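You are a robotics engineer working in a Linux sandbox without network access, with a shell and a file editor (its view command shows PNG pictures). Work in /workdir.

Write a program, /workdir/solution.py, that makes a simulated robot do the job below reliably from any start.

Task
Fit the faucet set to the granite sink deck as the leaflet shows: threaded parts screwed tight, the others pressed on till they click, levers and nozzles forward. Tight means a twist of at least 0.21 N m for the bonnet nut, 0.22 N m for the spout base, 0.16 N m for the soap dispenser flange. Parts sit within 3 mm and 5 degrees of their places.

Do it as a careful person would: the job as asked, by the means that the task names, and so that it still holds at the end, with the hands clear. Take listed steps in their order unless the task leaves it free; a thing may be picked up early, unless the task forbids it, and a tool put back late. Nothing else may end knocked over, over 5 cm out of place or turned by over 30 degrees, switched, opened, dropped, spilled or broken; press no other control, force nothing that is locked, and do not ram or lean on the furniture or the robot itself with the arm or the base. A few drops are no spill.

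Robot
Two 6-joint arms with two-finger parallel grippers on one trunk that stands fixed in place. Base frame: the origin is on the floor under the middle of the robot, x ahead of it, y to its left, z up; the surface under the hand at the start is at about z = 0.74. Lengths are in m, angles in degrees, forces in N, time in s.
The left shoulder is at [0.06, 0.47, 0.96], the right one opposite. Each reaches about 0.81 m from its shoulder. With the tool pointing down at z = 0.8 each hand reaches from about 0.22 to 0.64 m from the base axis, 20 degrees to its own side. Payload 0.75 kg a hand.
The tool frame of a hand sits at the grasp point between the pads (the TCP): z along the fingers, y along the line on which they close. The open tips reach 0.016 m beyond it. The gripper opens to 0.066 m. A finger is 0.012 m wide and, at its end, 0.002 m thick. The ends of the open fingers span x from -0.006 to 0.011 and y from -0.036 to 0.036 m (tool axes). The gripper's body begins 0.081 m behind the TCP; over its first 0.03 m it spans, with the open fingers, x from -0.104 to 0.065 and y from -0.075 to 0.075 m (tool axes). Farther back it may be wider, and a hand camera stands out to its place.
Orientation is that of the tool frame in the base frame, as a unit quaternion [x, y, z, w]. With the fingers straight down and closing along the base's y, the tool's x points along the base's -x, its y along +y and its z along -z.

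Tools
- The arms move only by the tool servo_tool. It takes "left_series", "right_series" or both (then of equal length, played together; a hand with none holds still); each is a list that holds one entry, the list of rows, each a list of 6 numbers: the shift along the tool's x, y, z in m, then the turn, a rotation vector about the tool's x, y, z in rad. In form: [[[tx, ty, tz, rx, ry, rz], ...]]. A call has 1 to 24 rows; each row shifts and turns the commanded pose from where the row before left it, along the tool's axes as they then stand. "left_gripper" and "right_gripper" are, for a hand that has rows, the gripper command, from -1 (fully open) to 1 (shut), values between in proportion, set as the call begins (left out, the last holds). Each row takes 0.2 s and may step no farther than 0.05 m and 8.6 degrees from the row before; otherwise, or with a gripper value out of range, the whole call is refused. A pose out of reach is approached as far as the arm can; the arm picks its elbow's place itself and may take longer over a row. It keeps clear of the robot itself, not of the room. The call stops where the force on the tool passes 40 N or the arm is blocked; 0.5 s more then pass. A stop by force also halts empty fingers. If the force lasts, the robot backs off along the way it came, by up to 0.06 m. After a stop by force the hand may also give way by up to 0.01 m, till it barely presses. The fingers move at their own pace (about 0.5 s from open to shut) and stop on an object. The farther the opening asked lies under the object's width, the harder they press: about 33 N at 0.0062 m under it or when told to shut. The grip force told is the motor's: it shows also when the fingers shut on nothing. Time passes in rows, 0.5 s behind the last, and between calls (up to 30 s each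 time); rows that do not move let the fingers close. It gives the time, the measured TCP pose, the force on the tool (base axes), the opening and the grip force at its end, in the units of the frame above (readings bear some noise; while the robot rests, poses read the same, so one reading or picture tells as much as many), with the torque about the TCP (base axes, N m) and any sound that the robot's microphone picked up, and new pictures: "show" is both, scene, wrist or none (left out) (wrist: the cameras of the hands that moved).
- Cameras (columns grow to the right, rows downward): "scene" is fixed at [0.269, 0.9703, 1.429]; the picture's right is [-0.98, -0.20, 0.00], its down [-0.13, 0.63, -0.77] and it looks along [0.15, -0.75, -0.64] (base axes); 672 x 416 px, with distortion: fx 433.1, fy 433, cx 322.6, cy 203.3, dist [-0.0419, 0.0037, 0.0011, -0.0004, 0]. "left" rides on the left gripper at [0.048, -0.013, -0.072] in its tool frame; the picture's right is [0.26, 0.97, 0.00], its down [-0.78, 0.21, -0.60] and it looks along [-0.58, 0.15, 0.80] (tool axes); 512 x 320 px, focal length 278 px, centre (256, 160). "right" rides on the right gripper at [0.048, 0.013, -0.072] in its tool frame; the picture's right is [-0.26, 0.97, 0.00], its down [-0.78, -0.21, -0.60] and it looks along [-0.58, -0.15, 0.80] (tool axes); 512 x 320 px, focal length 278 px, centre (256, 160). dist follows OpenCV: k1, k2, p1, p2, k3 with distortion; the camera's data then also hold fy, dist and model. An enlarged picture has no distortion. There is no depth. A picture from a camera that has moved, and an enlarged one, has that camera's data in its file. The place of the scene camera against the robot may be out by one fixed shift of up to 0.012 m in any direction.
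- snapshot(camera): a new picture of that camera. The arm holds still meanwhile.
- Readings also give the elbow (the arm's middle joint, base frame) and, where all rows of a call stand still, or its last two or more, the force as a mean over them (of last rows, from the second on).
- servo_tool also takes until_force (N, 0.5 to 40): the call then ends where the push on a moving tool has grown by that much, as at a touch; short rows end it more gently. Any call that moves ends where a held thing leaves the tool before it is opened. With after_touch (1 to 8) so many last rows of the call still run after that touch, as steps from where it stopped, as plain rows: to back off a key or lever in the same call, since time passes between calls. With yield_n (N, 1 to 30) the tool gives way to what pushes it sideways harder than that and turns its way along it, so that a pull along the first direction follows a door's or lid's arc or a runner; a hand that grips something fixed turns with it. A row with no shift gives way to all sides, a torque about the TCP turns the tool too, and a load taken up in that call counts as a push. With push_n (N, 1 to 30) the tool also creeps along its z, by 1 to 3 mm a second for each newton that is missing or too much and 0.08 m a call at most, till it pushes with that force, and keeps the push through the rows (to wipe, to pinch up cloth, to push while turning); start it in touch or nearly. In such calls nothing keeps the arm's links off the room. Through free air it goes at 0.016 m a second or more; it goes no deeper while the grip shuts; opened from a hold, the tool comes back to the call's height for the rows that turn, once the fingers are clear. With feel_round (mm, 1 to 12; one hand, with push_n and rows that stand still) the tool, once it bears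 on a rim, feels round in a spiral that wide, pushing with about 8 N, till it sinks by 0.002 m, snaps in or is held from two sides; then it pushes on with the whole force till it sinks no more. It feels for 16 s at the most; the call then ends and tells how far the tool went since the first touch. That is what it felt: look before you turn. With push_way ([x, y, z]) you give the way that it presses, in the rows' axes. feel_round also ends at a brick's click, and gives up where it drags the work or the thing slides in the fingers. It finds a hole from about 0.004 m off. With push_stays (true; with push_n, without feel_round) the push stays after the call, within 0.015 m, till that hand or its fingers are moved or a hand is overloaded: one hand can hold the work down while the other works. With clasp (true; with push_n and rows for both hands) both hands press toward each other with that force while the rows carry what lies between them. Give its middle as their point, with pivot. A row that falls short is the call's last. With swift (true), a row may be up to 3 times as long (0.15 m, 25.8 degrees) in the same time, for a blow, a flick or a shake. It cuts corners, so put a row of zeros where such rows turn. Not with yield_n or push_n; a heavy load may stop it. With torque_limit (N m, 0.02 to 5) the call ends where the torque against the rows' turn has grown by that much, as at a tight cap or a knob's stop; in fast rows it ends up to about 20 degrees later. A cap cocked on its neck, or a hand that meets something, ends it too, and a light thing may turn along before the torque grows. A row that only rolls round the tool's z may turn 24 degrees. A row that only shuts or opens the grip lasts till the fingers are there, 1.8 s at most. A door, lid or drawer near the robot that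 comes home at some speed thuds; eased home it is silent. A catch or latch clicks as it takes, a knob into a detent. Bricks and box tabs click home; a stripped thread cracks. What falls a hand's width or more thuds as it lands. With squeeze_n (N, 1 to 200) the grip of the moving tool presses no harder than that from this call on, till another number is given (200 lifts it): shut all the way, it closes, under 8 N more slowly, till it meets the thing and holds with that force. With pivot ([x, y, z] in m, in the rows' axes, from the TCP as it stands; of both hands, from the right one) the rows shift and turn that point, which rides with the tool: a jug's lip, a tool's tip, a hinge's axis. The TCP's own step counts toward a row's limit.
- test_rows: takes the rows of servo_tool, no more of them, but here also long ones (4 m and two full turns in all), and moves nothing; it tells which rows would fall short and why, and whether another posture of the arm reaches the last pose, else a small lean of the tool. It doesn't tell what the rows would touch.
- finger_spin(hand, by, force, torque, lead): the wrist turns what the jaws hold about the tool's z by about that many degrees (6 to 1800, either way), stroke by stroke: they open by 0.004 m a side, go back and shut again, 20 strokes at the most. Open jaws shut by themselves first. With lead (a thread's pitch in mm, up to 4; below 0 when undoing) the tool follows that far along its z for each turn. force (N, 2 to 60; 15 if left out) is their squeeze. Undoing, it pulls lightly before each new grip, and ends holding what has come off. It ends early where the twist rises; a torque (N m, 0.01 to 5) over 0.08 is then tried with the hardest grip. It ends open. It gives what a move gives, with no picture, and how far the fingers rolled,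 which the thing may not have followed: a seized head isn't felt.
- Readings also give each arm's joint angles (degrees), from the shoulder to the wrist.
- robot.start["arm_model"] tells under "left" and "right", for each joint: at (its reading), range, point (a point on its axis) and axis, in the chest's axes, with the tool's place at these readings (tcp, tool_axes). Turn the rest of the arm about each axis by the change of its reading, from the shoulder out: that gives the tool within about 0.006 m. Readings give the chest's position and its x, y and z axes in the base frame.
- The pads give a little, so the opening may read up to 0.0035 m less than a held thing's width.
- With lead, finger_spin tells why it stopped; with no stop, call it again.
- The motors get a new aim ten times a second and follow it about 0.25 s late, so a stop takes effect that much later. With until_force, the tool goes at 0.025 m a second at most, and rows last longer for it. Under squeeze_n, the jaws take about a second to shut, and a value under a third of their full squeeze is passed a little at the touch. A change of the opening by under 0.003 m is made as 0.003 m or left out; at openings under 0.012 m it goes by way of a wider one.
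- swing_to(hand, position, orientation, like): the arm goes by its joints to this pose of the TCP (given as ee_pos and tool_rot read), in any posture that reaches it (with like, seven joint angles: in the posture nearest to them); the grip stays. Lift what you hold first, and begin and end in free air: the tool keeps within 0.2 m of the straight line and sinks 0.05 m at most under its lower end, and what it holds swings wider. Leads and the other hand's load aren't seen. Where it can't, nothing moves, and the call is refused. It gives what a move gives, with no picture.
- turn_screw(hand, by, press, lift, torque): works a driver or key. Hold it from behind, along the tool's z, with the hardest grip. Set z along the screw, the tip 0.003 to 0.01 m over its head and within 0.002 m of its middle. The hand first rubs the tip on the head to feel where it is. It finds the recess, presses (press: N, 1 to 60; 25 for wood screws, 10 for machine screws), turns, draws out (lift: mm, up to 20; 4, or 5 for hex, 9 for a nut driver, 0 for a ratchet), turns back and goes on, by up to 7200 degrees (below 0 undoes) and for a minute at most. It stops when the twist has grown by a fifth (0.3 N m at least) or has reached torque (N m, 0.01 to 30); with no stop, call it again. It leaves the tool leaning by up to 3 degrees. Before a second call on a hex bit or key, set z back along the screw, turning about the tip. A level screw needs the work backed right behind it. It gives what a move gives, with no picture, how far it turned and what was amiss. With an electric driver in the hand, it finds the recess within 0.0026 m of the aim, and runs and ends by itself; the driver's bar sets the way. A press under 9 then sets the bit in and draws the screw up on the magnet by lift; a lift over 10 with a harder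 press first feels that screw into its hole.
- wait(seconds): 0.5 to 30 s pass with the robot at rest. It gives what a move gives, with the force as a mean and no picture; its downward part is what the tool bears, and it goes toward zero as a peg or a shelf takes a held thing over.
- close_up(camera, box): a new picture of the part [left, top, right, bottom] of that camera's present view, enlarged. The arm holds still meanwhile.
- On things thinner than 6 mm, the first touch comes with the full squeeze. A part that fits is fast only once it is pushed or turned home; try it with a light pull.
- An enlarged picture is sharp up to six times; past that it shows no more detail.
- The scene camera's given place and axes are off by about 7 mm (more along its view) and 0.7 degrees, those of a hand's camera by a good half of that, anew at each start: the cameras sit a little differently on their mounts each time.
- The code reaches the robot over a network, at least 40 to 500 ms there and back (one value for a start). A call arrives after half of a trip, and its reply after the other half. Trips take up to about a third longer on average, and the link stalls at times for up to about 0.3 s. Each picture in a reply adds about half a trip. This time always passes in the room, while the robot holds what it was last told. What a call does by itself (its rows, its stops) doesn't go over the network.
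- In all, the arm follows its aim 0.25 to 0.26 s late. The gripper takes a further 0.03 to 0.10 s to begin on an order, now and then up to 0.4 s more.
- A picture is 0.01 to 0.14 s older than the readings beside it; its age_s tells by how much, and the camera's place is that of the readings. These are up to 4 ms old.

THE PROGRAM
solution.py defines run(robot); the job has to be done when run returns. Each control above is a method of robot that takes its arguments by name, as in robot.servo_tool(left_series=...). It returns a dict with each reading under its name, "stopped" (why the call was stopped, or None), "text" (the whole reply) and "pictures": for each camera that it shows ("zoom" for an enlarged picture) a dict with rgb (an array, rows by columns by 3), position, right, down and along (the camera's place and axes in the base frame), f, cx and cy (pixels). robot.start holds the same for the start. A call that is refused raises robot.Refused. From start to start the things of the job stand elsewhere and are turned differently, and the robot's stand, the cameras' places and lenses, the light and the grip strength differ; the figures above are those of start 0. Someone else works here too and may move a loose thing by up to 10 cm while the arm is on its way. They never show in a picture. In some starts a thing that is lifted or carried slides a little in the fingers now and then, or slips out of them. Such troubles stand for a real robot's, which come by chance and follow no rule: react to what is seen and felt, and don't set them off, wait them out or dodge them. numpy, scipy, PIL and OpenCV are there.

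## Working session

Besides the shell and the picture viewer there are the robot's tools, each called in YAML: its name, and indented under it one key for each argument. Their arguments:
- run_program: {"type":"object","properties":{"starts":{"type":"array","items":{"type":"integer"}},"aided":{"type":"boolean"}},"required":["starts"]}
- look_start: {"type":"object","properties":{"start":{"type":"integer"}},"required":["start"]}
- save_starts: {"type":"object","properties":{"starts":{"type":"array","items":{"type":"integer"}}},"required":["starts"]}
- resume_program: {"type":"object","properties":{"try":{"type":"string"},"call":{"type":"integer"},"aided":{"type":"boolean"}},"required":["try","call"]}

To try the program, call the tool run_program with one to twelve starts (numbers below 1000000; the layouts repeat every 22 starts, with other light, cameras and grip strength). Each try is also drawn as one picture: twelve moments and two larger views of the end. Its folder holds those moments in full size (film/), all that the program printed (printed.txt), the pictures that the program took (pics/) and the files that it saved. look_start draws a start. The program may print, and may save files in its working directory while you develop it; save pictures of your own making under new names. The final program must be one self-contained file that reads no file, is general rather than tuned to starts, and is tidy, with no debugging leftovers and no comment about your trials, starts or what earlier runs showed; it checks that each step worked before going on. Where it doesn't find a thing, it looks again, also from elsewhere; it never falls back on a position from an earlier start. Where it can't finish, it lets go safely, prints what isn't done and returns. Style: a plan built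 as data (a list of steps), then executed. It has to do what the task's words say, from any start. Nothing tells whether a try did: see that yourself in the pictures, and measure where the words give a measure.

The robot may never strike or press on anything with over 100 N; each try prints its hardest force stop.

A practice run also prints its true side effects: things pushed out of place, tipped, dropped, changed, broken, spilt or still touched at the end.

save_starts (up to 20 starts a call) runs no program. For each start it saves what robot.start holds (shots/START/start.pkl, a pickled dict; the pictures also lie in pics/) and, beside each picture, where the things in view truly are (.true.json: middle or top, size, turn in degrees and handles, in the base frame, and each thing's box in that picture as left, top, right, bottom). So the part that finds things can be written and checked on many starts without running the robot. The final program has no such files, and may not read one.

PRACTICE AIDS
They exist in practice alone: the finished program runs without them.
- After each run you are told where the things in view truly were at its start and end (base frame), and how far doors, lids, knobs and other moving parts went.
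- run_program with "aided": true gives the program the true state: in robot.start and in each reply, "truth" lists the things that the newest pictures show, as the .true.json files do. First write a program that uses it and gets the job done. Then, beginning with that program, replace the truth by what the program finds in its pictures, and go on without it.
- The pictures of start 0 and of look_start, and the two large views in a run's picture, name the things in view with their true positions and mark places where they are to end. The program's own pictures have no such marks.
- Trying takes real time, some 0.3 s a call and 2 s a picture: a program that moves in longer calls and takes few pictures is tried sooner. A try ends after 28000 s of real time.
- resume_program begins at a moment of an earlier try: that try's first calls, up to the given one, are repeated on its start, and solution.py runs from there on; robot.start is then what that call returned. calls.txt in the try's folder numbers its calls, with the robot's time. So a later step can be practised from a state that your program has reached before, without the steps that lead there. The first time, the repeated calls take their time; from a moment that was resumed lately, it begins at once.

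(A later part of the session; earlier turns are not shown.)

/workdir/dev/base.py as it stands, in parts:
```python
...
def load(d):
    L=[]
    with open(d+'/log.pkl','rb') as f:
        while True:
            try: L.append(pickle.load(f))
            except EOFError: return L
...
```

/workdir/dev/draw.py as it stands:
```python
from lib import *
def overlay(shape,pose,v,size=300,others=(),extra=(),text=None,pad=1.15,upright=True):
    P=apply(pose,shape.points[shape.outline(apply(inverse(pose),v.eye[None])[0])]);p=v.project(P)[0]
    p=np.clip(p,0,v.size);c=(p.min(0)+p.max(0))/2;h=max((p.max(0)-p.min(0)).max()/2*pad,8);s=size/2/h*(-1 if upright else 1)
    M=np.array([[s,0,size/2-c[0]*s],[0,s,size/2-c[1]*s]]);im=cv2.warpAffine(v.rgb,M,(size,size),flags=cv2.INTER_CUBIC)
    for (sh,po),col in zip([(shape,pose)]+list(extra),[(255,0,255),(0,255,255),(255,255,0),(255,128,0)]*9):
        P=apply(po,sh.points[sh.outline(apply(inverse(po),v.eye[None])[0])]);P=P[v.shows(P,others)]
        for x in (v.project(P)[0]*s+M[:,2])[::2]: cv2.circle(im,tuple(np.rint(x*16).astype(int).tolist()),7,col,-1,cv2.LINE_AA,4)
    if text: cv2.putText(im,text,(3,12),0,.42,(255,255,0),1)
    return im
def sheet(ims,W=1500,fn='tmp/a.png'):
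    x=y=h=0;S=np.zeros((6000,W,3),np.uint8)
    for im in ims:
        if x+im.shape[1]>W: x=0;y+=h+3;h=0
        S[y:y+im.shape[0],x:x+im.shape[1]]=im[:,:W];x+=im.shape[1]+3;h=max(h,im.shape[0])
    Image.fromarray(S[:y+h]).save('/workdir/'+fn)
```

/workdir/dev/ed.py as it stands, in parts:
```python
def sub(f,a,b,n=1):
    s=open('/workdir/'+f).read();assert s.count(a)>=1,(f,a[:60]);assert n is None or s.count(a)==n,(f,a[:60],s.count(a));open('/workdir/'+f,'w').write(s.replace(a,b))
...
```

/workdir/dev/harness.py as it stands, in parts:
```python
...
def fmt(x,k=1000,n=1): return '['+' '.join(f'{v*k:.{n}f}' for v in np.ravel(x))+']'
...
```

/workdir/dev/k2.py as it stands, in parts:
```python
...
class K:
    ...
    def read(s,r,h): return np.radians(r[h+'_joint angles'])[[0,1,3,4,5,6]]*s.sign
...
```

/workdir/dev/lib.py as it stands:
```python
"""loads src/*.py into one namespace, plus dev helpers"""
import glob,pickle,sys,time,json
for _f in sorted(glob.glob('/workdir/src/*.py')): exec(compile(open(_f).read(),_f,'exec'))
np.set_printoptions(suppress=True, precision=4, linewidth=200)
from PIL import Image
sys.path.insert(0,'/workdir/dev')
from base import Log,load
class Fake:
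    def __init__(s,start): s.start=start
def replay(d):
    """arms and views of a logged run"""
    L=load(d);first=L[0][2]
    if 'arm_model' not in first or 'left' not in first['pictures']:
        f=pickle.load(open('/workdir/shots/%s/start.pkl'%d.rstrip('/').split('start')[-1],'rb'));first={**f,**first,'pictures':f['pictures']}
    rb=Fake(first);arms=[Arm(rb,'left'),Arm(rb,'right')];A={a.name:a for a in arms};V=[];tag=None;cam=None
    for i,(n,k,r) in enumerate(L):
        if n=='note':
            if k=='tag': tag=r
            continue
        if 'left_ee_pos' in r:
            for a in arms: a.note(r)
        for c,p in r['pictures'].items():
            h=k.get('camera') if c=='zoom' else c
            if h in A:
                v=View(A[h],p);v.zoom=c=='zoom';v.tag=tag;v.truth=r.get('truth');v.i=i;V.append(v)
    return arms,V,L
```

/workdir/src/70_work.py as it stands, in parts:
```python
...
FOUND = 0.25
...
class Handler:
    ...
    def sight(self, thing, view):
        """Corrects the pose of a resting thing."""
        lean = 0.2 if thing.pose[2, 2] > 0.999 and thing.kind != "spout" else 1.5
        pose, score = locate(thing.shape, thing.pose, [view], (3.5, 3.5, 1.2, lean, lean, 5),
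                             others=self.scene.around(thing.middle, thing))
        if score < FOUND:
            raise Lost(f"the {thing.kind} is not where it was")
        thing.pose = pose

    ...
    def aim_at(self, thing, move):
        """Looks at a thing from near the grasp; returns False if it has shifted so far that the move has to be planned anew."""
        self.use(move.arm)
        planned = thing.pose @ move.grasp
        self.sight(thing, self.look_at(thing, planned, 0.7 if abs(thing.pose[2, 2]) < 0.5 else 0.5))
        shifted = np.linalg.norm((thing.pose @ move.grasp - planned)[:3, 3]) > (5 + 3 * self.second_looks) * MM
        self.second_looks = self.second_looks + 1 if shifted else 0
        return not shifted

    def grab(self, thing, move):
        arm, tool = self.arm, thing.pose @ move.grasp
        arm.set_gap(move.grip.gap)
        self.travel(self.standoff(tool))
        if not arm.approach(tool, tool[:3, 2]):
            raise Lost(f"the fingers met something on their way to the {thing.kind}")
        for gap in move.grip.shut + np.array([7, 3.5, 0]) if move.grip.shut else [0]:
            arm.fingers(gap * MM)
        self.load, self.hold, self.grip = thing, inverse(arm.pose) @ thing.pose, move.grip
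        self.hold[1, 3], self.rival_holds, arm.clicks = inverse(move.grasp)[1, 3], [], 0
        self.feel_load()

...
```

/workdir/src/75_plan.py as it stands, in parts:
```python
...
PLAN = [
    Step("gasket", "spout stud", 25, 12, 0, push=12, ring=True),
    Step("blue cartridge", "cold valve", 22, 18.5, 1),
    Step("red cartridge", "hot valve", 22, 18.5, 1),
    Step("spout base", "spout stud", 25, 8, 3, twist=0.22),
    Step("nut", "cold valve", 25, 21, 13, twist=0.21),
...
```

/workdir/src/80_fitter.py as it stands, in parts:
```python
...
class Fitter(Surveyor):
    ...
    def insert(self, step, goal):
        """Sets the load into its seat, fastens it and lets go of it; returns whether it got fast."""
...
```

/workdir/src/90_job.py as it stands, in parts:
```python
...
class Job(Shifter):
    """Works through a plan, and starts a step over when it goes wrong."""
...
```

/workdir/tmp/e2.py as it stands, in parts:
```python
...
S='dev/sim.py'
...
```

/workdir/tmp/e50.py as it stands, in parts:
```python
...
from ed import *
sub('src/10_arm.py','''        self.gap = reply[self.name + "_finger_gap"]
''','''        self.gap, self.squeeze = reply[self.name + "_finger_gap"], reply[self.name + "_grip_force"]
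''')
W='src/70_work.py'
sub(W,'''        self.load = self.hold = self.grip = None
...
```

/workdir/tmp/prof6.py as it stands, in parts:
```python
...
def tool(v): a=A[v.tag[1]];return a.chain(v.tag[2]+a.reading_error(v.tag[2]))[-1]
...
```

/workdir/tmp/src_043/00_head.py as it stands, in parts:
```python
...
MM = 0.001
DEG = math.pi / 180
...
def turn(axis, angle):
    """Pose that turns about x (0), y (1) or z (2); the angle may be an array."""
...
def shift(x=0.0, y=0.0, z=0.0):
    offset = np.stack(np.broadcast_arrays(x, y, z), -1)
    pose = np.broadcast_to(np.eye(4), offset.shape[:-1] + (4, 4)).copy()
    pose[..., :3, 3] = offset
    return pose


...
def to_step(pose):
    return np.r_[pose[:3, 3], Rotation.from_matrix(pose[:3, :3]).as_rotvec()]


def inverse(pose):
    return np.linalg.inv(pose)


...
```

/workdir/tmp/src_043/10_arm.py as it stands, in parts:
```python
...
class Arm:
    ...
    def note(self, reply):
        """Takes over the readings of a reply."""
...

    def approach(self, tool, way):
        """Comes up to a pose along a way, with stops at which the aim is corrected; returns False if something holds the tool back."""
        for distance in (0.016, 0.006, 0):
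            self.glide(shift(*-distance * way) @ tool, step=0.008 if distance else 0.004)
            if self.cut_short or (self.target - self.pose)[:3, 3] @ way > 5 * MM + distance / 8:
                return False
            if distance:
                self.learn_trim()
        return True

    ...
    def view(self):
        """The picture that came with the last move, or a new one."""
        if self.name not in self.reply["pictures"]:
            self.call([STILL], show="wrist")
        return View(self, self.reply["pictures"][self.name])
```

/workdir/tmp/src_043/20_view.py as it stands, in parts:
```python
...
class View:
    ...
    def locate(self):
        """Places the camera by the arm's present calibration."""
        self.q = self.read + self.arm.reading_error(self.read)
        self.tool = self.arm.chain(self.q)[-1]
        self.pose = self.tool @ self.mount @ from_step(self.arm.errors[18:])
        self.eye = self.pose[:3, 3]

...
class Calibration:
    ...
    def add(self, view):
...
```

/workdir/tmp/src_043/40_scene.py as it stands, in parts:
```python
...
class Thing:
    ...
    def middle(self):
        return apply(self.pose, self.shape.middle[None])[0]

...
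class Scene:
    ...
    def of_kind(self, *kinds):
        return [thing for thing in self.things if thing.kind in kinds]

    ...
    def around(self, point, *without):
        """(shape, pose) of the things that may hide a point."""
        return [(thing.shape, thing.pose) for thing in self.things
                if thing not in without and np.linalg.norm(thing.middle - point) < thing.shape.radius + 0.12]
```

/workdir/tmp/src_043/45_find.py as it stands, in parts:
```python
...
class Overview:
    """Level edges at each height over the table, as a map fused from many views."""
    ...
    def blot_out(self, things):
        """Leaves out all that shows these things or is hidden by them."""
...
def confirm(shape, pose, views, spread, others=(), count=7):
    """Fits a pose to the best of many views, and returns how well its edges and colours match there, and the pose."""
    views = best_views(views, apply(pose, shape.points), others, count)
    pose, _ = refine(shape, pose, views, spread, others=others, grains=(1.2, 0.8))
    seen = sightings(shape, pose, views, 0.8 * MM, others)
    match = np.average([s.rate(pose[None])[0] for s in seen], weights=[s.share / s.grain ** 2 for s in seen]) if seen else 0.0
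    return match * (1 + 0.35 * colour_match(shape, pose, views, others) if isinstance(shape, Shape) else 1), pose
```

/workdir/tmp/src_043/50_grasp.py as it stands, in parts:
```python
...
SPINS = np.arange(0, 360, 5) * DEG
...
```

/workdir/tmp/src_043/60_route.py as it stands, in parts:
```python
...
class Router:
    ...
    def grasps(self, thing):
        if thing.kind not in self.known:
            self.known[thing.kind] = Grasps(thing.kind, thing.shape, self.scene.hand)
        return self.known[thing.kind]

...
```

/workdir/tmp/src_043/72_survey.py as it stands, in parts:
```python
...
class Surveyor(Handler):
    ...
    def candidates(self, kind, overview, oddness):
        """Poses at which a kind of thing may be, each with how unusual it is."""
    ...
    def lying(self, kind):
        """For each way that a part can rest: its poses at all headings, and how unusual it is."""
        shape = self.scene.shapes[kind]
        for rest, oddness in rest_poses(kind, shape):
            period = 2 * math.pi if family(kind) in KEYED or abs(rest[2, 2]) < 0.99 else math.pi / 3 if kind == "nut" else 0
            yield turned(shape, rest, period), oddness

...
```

```bash
cd /workdir; for s in 1 2 4 42 61 75 78 83 44 46 49 43; do echo "$s first $(stat -c %y runs/043_start$s/things.pkl | cut -c12-19) last $(stat -c %y runs/043_start$s/log.pkl | cut -c12-19) calls $(wc -l < runs/043_start$s/calls.txt) pics $(ls runs/043_start$s/pics | grep -c png)"; done; cat > tmp/r4.py <<'E'
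import sys;sys.path.insert(0,'/workdir/dev')
from harness import *
import lib
def calls(d):
    with open(d+'/log.pkl','rb') as f:
        while True:
            try: e=pickle.load(f)
            except EOFError: return
            if e[0]!='note': yield e
d='runs/043_start4';L=[]
for n,e in enumerate(calls(d)):
    L.append(e)
    if n>337: break
W=Job(Fake(L[0][2]),PLAN);S=pickle.load(open(sorted(glob.glob(d+'/snap_10_335.pkl'))[0],'rb'));W.scene.__dict__.update(S['scene'])
for k,p,l in S['things']: W.scene.add(k,p,l)
for a,x in zip(W.arms,S['arms']): a.errors=x['errors']
V=[]
for n in range(307,338):
    r=L[n][2]
    for a in W.arms:
        if a.name in r.get('pictures',{}): a.note(r);V.append(a.view())
close=V.pop();print(len(V))
th=W.scene.of_kind('blue button')[0];ov=Overview(V,W.scene.table);ov.blot_out([t for t in W.scene.things if t.shape.radius>.1])
for pose,odd in [(th.pose,0)]+W.candidates('blue button',ov,1):
    if np.linalg.norm((pose-th.pose)[:2,3])<.03:
        lean=0.05 if pose[2,2]>.999 else 1.5;m,p=confirm(th.shape,pose,V,(2.5,2.5,1,lean,lean,4),[])
        print(odd,'%.2f'%m,fmt(p[:3,3]),fmt(p[:3,2],1,2),'close %.2f'%locate(th.shape,p,[close],(3.5,3.5,1.2,1.5,1.5,5))[1])
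for poses,odd in W.lying('blue button'):
    for pose in poses:
        pose=shift(*th.middle[:2],W.scene.table)@pose
        lean=0.05 if pose[2,2]>.999 else 1.5;m,p=confirm(th.shape,pose,V,(2.5,2.5,1,lean,lean,4),[])
        print('L',odd,'%.2f'%m,fmt(p[:3,3]),fmt(p[:3,2],1,2),'close %.2f'%locate(th.shape,p,[close],(3.5,3.5,1.2,1.5,1.5,5))[1])
E
OMP_NUM_THREADS=1 timeout 120 python3 tmp/r4.py; cat tmp/simA.txt | grep -v '^$' | cut -c1-420
```

```text
1 first 00:11:34 last 01:39:45 calls 1627 pics 606
2 first 00:11:24 last 00:56:51 calls 1045 pics 354
4 first 00:11:32 last 00:34:22 calls 564 pics 322
42 first 00:16:44 last 01:23:12 calls 1349 pics 435
61 first 00:11:52 last 01:21:09 calls 1540 pics 492
75 first 00:10:13 last 01:51:21 calls 2696 pics 876
78 first 00:12:02 last 01:27:11 calls 1715 pics 558
83 first 00:12:00 last 01:09:32 calls 1153 pics 389
44 first 00:11:31 last 01:26:10 calls 1511 pics 579
46 first 00:11:20 last 01:09:38 calls 1279 pics 358
49 first 00:11:51 last 01:09:00 calls 1188 pics 391
43 first 00:12:07 last 01:11:49 calls 1197 pics 360Traceback (most recent call last):
  File "/workdir/tmp/r4.py", line 14, in <module>
    W=Job(Fake(L[0][2]),PLAN);S=pickle.load(open(sorted(glob.glob(d+'/snap_10_335.pkl'))[0],'rb'));W.scene.__dict__.update(S['scene'])
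  File "/workdir/src/90_job.py", line 14, in __init__
    self.troubles = (Failed, robot.Refused, ArithmeticError, LookupError, ValueError, cv2.error)
                             ^^^^^^^^^^^^^
AttributeError: 'Fake' object has no attribute 'Refused'
```

```bash
cd /workdir && for s in 61 43; do echo == $s; awk '/STEP 18 /{f=1} f' runs/043_start$s/out.txt | grep -B5 "TROUBLE" | cut -c1-170 | head -21; done; echo == 49; grep -B3 "TROUBLE.*stopped" runs/043_start49/out.txt | cut -c1-260; echo == 83;  grep -B3 -m1 "TROUBLE.*stopped" runs/043_start83/out.txt | cut -c1-260
```

```text
== 61
1320 t2756 l n24  at [287.9 440.4 812.6] err [0.9 0.7 0.6] [-0.1 -0.3 -0.4] F[2 1 4] T[-0.15 0.14 -0.08] gap 66.0 
   fit sprayer 3.5 score 0.43 moved [1.0 -0.1 0.7] turned [1.0 0.1 -0.6] -> [308.8 427.8 751.8]
  grab #1320 l cost 24 grip sprayer 34/9.0 tilt 28 at [256 411 747] > [266 170] lean 89
1321 t2757 l n3  at [267.4 434.8 795.3] err [2.7 1.4 1.7] [0.1 -0.3 0.0] F[2 1 4] T[-0.15 0.12 -0.11] gap 30.9 
1322 t2758 l n5  at [267.0 434.7 795.2] err [3.3 10.2 18.3] [0.1 -0.2 0.0] F[2 1 4] T[-0.13 0.14 -0.09] gap 30.9 left hand out of reach, approached as far as the arm can:
  TROUBLE #1322 Lost('the fingers met something on their way to the sprayer') < fit mount grab grab
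--
  grab #1359 l cost 22 grip sprayer 34/9.0 tilt 29 at [257 412 747] > [254 200] lean 89
1360 t2902 l n3  at [268.5 431.6 783.9] err [-2.4 0.3 -0.2] [-0.3 0.0 -0.3] F[-4 -1 3] T[-0.19 0.12 -0.10] gap 39.8 
1361 t2904 l n4  at [271.0 427.1 776.4] err [0.6 0.1 0.1] [-0.0 -0.2 -0.0] F[0 1 4] T[-0.18 0.12 -0.05] gap 39.8 
1362 t2906 l n4  at [269.5 422.5 767.8] err [-0.5 0.2 0.3] [-0.1 0.1 0.0] F[2 1 4] T[-0.20 0.10 -0.10] gap 39.8 
1363 t2908 l n4  at [269.5 421.9 766.3] err [-0.2 2.5 4.1] [-0.1 -0.1 0.3] F[-5 17 35] T[0.35 -0.05 0.04] gap 39.4 stopped in row 4 (left hand): the force on the tool pas
  TROUBLE #1363 Lost('the fingers met something on their way to the sprayer') < fit mount grab grab
--
  grab #1403 l cost 25 grip sprayer 34/9.0 tilt 36 at [255 411 746] > [284 158] lean 89
1404 t3072 l n3  at [270.6 435.8 791.1] err [-0.2 -1.2 1.1] [-0.1 0.0 0.1] F[3 1 3] T[-0.17 0.20 -0.08] gap 30.9 
1405 t3074 l n5  at [267.1 426.7 774.8] err [-0.1 0.3 0.2] [-0.1 -0.2 0.2] F[3 1 3] T[-0.22 0.13 -0.06] gap 30.9 
1406 t3076 l n4  at [265.7 421.1 766.6] err [0.4 0.2 0.1] [-0.1 -0.4 0.1] F[3 5 9] T[0.04 0.14 -0.09] gap 30.6 
1407 t3077 l n4  at [265.9 421.2 766.3] err [1.7 3.6 4.7] [-0.0 -0.4 0.2] F[-2 18 32] T[0.49 0.21 -0.09] gap 30.6 
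  TROUBLE #1407 Lost('the fingers met something on their way to the sprayer') < fit mount grab grab
== 43
  grab #1036 r cost 13 grip sprayer 34/9.0 tilt 38 at [315 -74 751]
1037 t2456 r n8  at [304.5 -64.5 789.1] err [0.2 0.2 1.8] [0.2 -0.0 -0.2] F[-0 2 2] T[-0.17 0.05 -0.13] gap 40.0 
1038 t2458 r n5  at [313.4 -71.4 773.1] err [-0.7 -0.2 0.8] [-0.2 -0.2 -0.1] F[0 2 2] T[-0.16 0.03 -0.15] gap 40.0 
1039 t2460 r n4  at [318.8 -75.1 764.9] err [-0.5 -0.6 0.4] [-0.2 -0.1 -0.2] F[-0 2 2] T[-0.16 0.02 -0.14] gap 40.0 
1040 t2461 r n4  at [319.5 -74.9 763.9] err [-2.8 1.7 4.2] [-0.1 -0.1 -0.0] F[-5 -1 10] T[-0.07 0.19 -0.06] gap 39.1 
  TROUBLE #1040 Lost('the fingers met something on their way to the sprayer') < fit mount grab grab
--
1078 t2614 r n7  at [341.3 -102.6 835.0] err [90.7 -45.5 -5.5] [-33.3 42.0 124.9] F[6 7 -2] T[0.11 -0.05 0.03] gap 40.0 
1079 t2620 r n24  at [250.4 -57.4 841.6] err [-0.2 -0.3 1.1] [-0.1 0.1 -0.1] F[0 1 2] T[-0.13 0.04 -0.14] gap 40.0 
1080 t2623 r n14  at [309.6 -77.9 771.1] err [-0.3 -1.5 1.0] [-0.4 0.4 0.0] F[-1 -1 3] T[-0.14 -0.03 -0.12] gap 40.0 
1081 t2625 r n4  at [316.1 -79.8 762.8] err [-0.1 -1.3 0.1] [-0.3 0.1 -0.0] F[-2 -5 3] T[-0.13 0.03 -0.12] gap 40.0 
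1082 t2626 r n4  at [317.0 -77.6 761.8] err [-3.0 2.1 3.6] [-0.1 0.1 0.1] F[-8 -10 11] T[0.05 0.18 0.05] gap 38.9 
  TROUBLE #1082 Lost('the fingers met something on their way to the sprayer') < fit mount grab grab
== 49
   fit pump head 1 score 0.47 moved [0.9 -0.7 -0.0] turned [2.1 0.0 1.4] -> [13.0 0.1 15.6]
971 t2434 l n11  at [370.5 67.4 986.3] err [0.8 -0.3 -1.6] [0.2 0.4 0.1] F[6 -5 -2] T[0.07 0.14 -0.22] gap 22.7 
972 t2436 l n14  at [324.8 120.0 964.8] err [15.6 11.5 170.8] [3.1 -2.0 4.9] F[1 0 1] T[0.10 0.19 -0.18] gap 22.7 left hand out of reach, approached as far as the arm can: row 5 (row 5: the arm can't take that pose from this posture; short by 0.012 m and 1.0 d
  TROUBLE #972 Lost('the arm was stopped on its way') < fit mount set_down travel
== 83
   fit sprayer 3.5 score 0.43 moved [0.2 -0.4 -1.4] turned [-0.6 -0.8 0.0] -> [307.2 428.0 752.9]
  grab #858 l cost 21 grip sprayer 34/9.0 tilt 31 at [254 411 747] > [254 188] lean 89
859 t1842 l n3  at [270.8 436.7 798.7] err [8.8 1.6 5.4] [0.1 0.2 0.2] F[0 1 4] T[-0.20 0.13 -0.10] gap 40.0 left hand out of reach, approached as far as the arm can: row 1 (row 1: the arm would meet the robot's body; short by 0.01 m and 0.0 degrees)
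  TROUBLE #859 Lost('the arm was stopped on its way') < fit mount grab grab travel
```

```bash
cd /workdir && python3 - <<'E'
import sys;sys.path.insert(0,'dev')
from ed import *
f='src/10_arm.py'
sub(f,"    def approach(self, tool, way):","    def approach(self, tool, way, slack=5 * MM):")
sub(f,"@ way > 5 * MM + distance / 8:","@ way > max(slack, 5 * MM + distance / 8):")
sub('src/70_work.py',"if not arm.approach(tool, tool[:3, 2]):","if not arm.approach(tool, tool[:3, 2], slack=7 * MM):")
E
sed -i 's/^W=Job(Fake/Fake.Refused=KeyError\nW=Job(Fake/' tmp/r4.py; OMP_NUM_THREADS=1 timeout 120 python3 tmp/r4.py; cat tmp/simA.txt | grep -v '^$' | cut -c1-520
```

```text
26
0 0.80 [369.4 -84.1 735.0] [0.00 0.00 1.00] close 0.17
0 0.80 [369.4 -84.1 735.3] [0.00 0.00 1.00] close 0.15
1 0.56 [369.1 -84.3 758.9] [0.01 -0.00 -1.00] close 0.13
L 0 0.80 [369.4 -84.1 735.3] [0.00 0.00 1.00] close 0.15
L 1 0.73 [361.3 -83.7 739.5] [0.66 -0.03 0.75] close 0.09
L 1 0.73 [361.5 -85.2 739.3] [0.64 0.09 0.76] close 0.13
L 1 0.72 [361.9 -86.8 739.2] [0.62 0.21 0.76] close 0.13
L 1 0.72 [362.3 -87.9 739.3] [0.58 0.30 0.76] close 0.12
L 1 0.72 [363.0 -89.2 739.5] [0.52 0.39 0.76] close 0.13
L 1 0.72 [364.5 -90.7 739.7] [0.40 0.50 0.77] close 0.14
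L 1 0.72 [367.4 -92.2 739.2] [0.17 0.59 0.79] close 0.17
L 1 0.70 [369.9 -92.5 739.4] [-0.03 0.62 0.78] close 0.18
L 1 0.66 [371.8 -92.0 739.3] [-0.19 0.60 0.77] close 0.19
L 1 0.63 [373.1 -91.3 739.3] [-0.30 0.57 0.77] close 0.20
L 1 0.60 [374.9 -90.2 739.0] [-0.44 0.48 0.76] close 0.26
L 1 0.57 [376.2 -88.4 738.3] [-0.54 0.34 0.77] close 0.18
L 1 0.55 [377.0 -86.6 738.2] [-0.62 0.20 0.76] close 0.22
L 1 0.53 [377.3 -84.8 738.4] [-0.65 0.06 0.76] close 0.21
L 1 0.49 [377.1 -81.7 739.3] [-0.63 -0.20 0.75] close 0.22
L 1 0.47 [376.4 -80.0 739.5] [-0.57 -0.35 0.75] close 0.23
L 1 0.47 [375.0 -78.4 739.1] [-0.46 -0.46 0.76] close 0.19
L 1 0.71 [369.9 -75.9 741.6] [-0.03 -0.73 0.69] close 0.43
L 1 0.72 [369.6 -75.9 741.7] [-0.01 -0.73 0.68] close 0.42
L 1 0.73 [369.3 -75.8 741.7] [0.01 -0.74 0.68] close 0.42
L 1 0.74 [369.1 -75.8 741.7] [0.03 -0.73 0.68] close 0.41
L 1 0.74 [368.9 -75.9 741.6] [0.05 -0.73 0.68] close 0.42
L 1 0.75 [368.6 -76.0 741.5] [0.07 -0.72 0.69] close 0.41
L 1 0.75 [368.2 -76.1 741.3] [0.10 -0.71 0.70] close 0.42
L 1 0.69 [362.2 -79.3 739.7] [0.59 -0.38 0.71] close 0.16
L 1 0.72 [361.3 -81.5 739.7] [0.65 -0.21 0.73] close 0.06
L 1 0.56 [369.1 -84.3 758.9] [0.00 -0.01 -1.00] close 0.13
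== 0 cap: [air gap body]r4 (DRAG -1 [-45 5] -16 True) l2; 
```

```bash
cd /workdir && python3 - <<'E'
import sys;sys.path.insert(0,'dev')
from ed import *
f='src/70_work.py'
sub(f,'''        """Corrects the pose of a resting thing."""
        lean = 0.2 if thing.pose[2, 2] > 0.999 and thing.kind != "spout" else 1.5
        pose, score = locate(thing.shape, thing.pose, [view], (3.5, 3.5, 1.2, lean, lean, 5),
                             others=self.scene.around(thing.middle, thing))
        if score < FOUND:
''','''        """Corrects the pose of a resting thing. A small part may prove to rest in another way than it seemed to from above."""
        others = self.scene.around(thing.middle, thing)
        lean = 0.2 if thing.pose[2, 2] > 0.999 and thing.kind != "spout" else 1.5
        pose, score = locate(thing.shape, thing.pose, [view], (3.5, 3.5, 1.2, lean, lean, 5), others=others)
        if score < FOUND and thing.is_part and thing.shape.radius < 0.025:
            rests = [shift(*thing.middle[:2], self.scene.table) @ turn(2, yaw) @ rest
                     for rest, _ in self.router.grasps(thing).rests for yaw in (SPINS[::6] if abs(rest[2, 2]) < 0.99 else [0])]
            pose, score = max((locate(thing.shape, rest, [view], (3, 3, 1, 1, 1, 12), others=others) for rest in rests), key=operator.itemgetter(1))
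            score -= 0.1
        if score < FOUND:
''')
sub(f,'''        shifted = np.linalg.norm((thing.pose @ move.grasp - planned)[:3, 3]) > (5 + 3 * self.second_looks) * MM
''','''        change = to_step(inverse(planned) @ thing.pose @ move.grasp)
        shifted = np.linalg.norm(change[:3]) > (5 + 3 * self.second_looks) * MM or np.linalg.norm(change[3:]) > 25 * DEG
''')
E
python3 - <<'E'
s=open('/workdir/tmp/r4.py').read()
s=s[:s.index("th=W.scene.of_kind")]+'''
th=W.scene.of_kind('blue button')[0];t=time.time();W.sight(th,close);print(fmt(th.pose[:3,3]),fmt(th.pose[:3,2],1,2),time.time()-t)
print({k:round(s.radius*1e3) for k,s in W.scene.shapes.items()})
for dx,dy in((.04,0),(0,.04),(-.03,-.03),(0,-.04)):
    th.pose=shift(.3694+dx,-.0841+dy,.735)
    try: W.sight(th,close);print('ghost',fmt(th.pose[:3,3]))
    except Lost as e: print(e)
'''
open('/workdir/tmp/r4.py','w').write(s)
E
OMP_NUM_THREADS=1 timeout 120 python3 tmp/r4.py; sed -n '/^def locate/,/^$/p' src/30_fit.py;  cat tmp/simA.txt | grep -v '^$' | cut -c1-620
```

```text
26
[370.0 -77.2 739.5] [0.02 -0.71 0.70] 1.5848157405853271
{'deck': 249, 'air gap body': 27, 'hot valve': 25, 'cold valve': 25, 'spout stud': 22, 'soap stud': 16, 'sprayer hole': 28, 'tray': 134, 'rails': 117, 'stand': 133, 'leaflet': 270, 'gasket': 37, 'red cartridge': 32, 'blue cartridge': 32, 'hot lever': 46, 'cold lever': 46, 'red button': 18, 'blue button': 18, 'spout base': 42, 'nut': 26, 'escutcheon': 41, 'cap': 26, 'cover': 42, 'flange': 32, 'holder': 37, 'pump': 42, 'pump head': 37, 'sprayer': 63, 'spout': 122}
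the blue button is not where it was
the blue button is not where it was
the blue button is not where it was
the blue button is not where it was
def locate(shape, pose, views, spread, frame=None, others=(), tries=3, grain=0.9):
    """Like refine, but first searches all the poses within three times the spread."""
    frame = shift(*apply(pose, shape.middle[None])[0]) if frame is None else frame
    sizes = np.array(spread) * np.repeat([MM, DEG], 3)
    seen = sightings(shape, pose, views, grain * MM, others, 8 + 4 * max(spread[:3]) / grain, 160)
    if not seen:
        return pose, 0.0
    points = apply(inverse(frame) @ pose, seen[0].local)
    moves = sizes * np.r_[1, 1, 1, [np.sqrt((np.cross(axis, points) ** 2).sum(1).mean()) for axis in np.eye(3)]]
    pitch = seen[0].grain * 1.3
    while np.prod(2 * np.floor(3 * moves / pitch) + 1) > 9000:
        pitch *= 1.1
    grid = np.stack(np.meshgrid(*[np.arange(-(3 * move // pitch), 3 * move // pitch + 1) * pitch / max(move, 1e-9)
                                  for move in moves]), -1).reshape(-1, 6)
    grid = grid[(grid ** 2).sum(1) < 11]
    poses = frame @ from_step(grid * sizes) @ inverse(frame) @ pose
    merit = np.average([s.rate(poses) for s in seen], 0, [s.share for s in seen]) - PRIOR * (grid ** 2).sum(1)
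    fits = []
    for _ in range(tries):
        best = merit.argmax()
        fits.append(refine(shape, poses[best], views, spread, frame, others, expected=pose))
        merit[np.linalg.norm((grid - grid[best]) * moves, axis=1) < 2.5 * pitch] = -1
    return max(fits, key=lambda fit: fit[1] - PRIOR * ((to_step(inverse(frame) @ fit[0] @ inverse(pose) @ frame) / sizes) ** 2).sum())
== 0 cap: [air gap body]r4 (DRAG -1 [-45 5] -16 True) l2; 
```

```bash
cd /workdir; cat tmp/simA.txt | cut -c1-260 | tail -40; pgrep -fa dev/sim.py; nproc; wc -l src/*.py
```

```text
== 0 cap: [air gap body]r4 (DRAG -1 [-45 5] -16 True) l2; spout: l4 (lean1 up0.5 end-0.8) (straight 116 True [-14 66 20]) (vis0.3); 
2
   103 src/00_head.py
   259 src/10_arm.py
   202 src/15_shapes.py
   187 src/20_view.py
   135 src/30_fit.py
   133 src/40_scene.py
   101 src/45_find.py
   185 src/50_grasp.py
   224 src/60_route.py
   285 src/70_work.py
   204 src/72_survey.py
    53 src/75_plan.py
   369 src/80_fitter.py
   158 src/85_deck.py
   131 src/90_job.py
  2729 total
```

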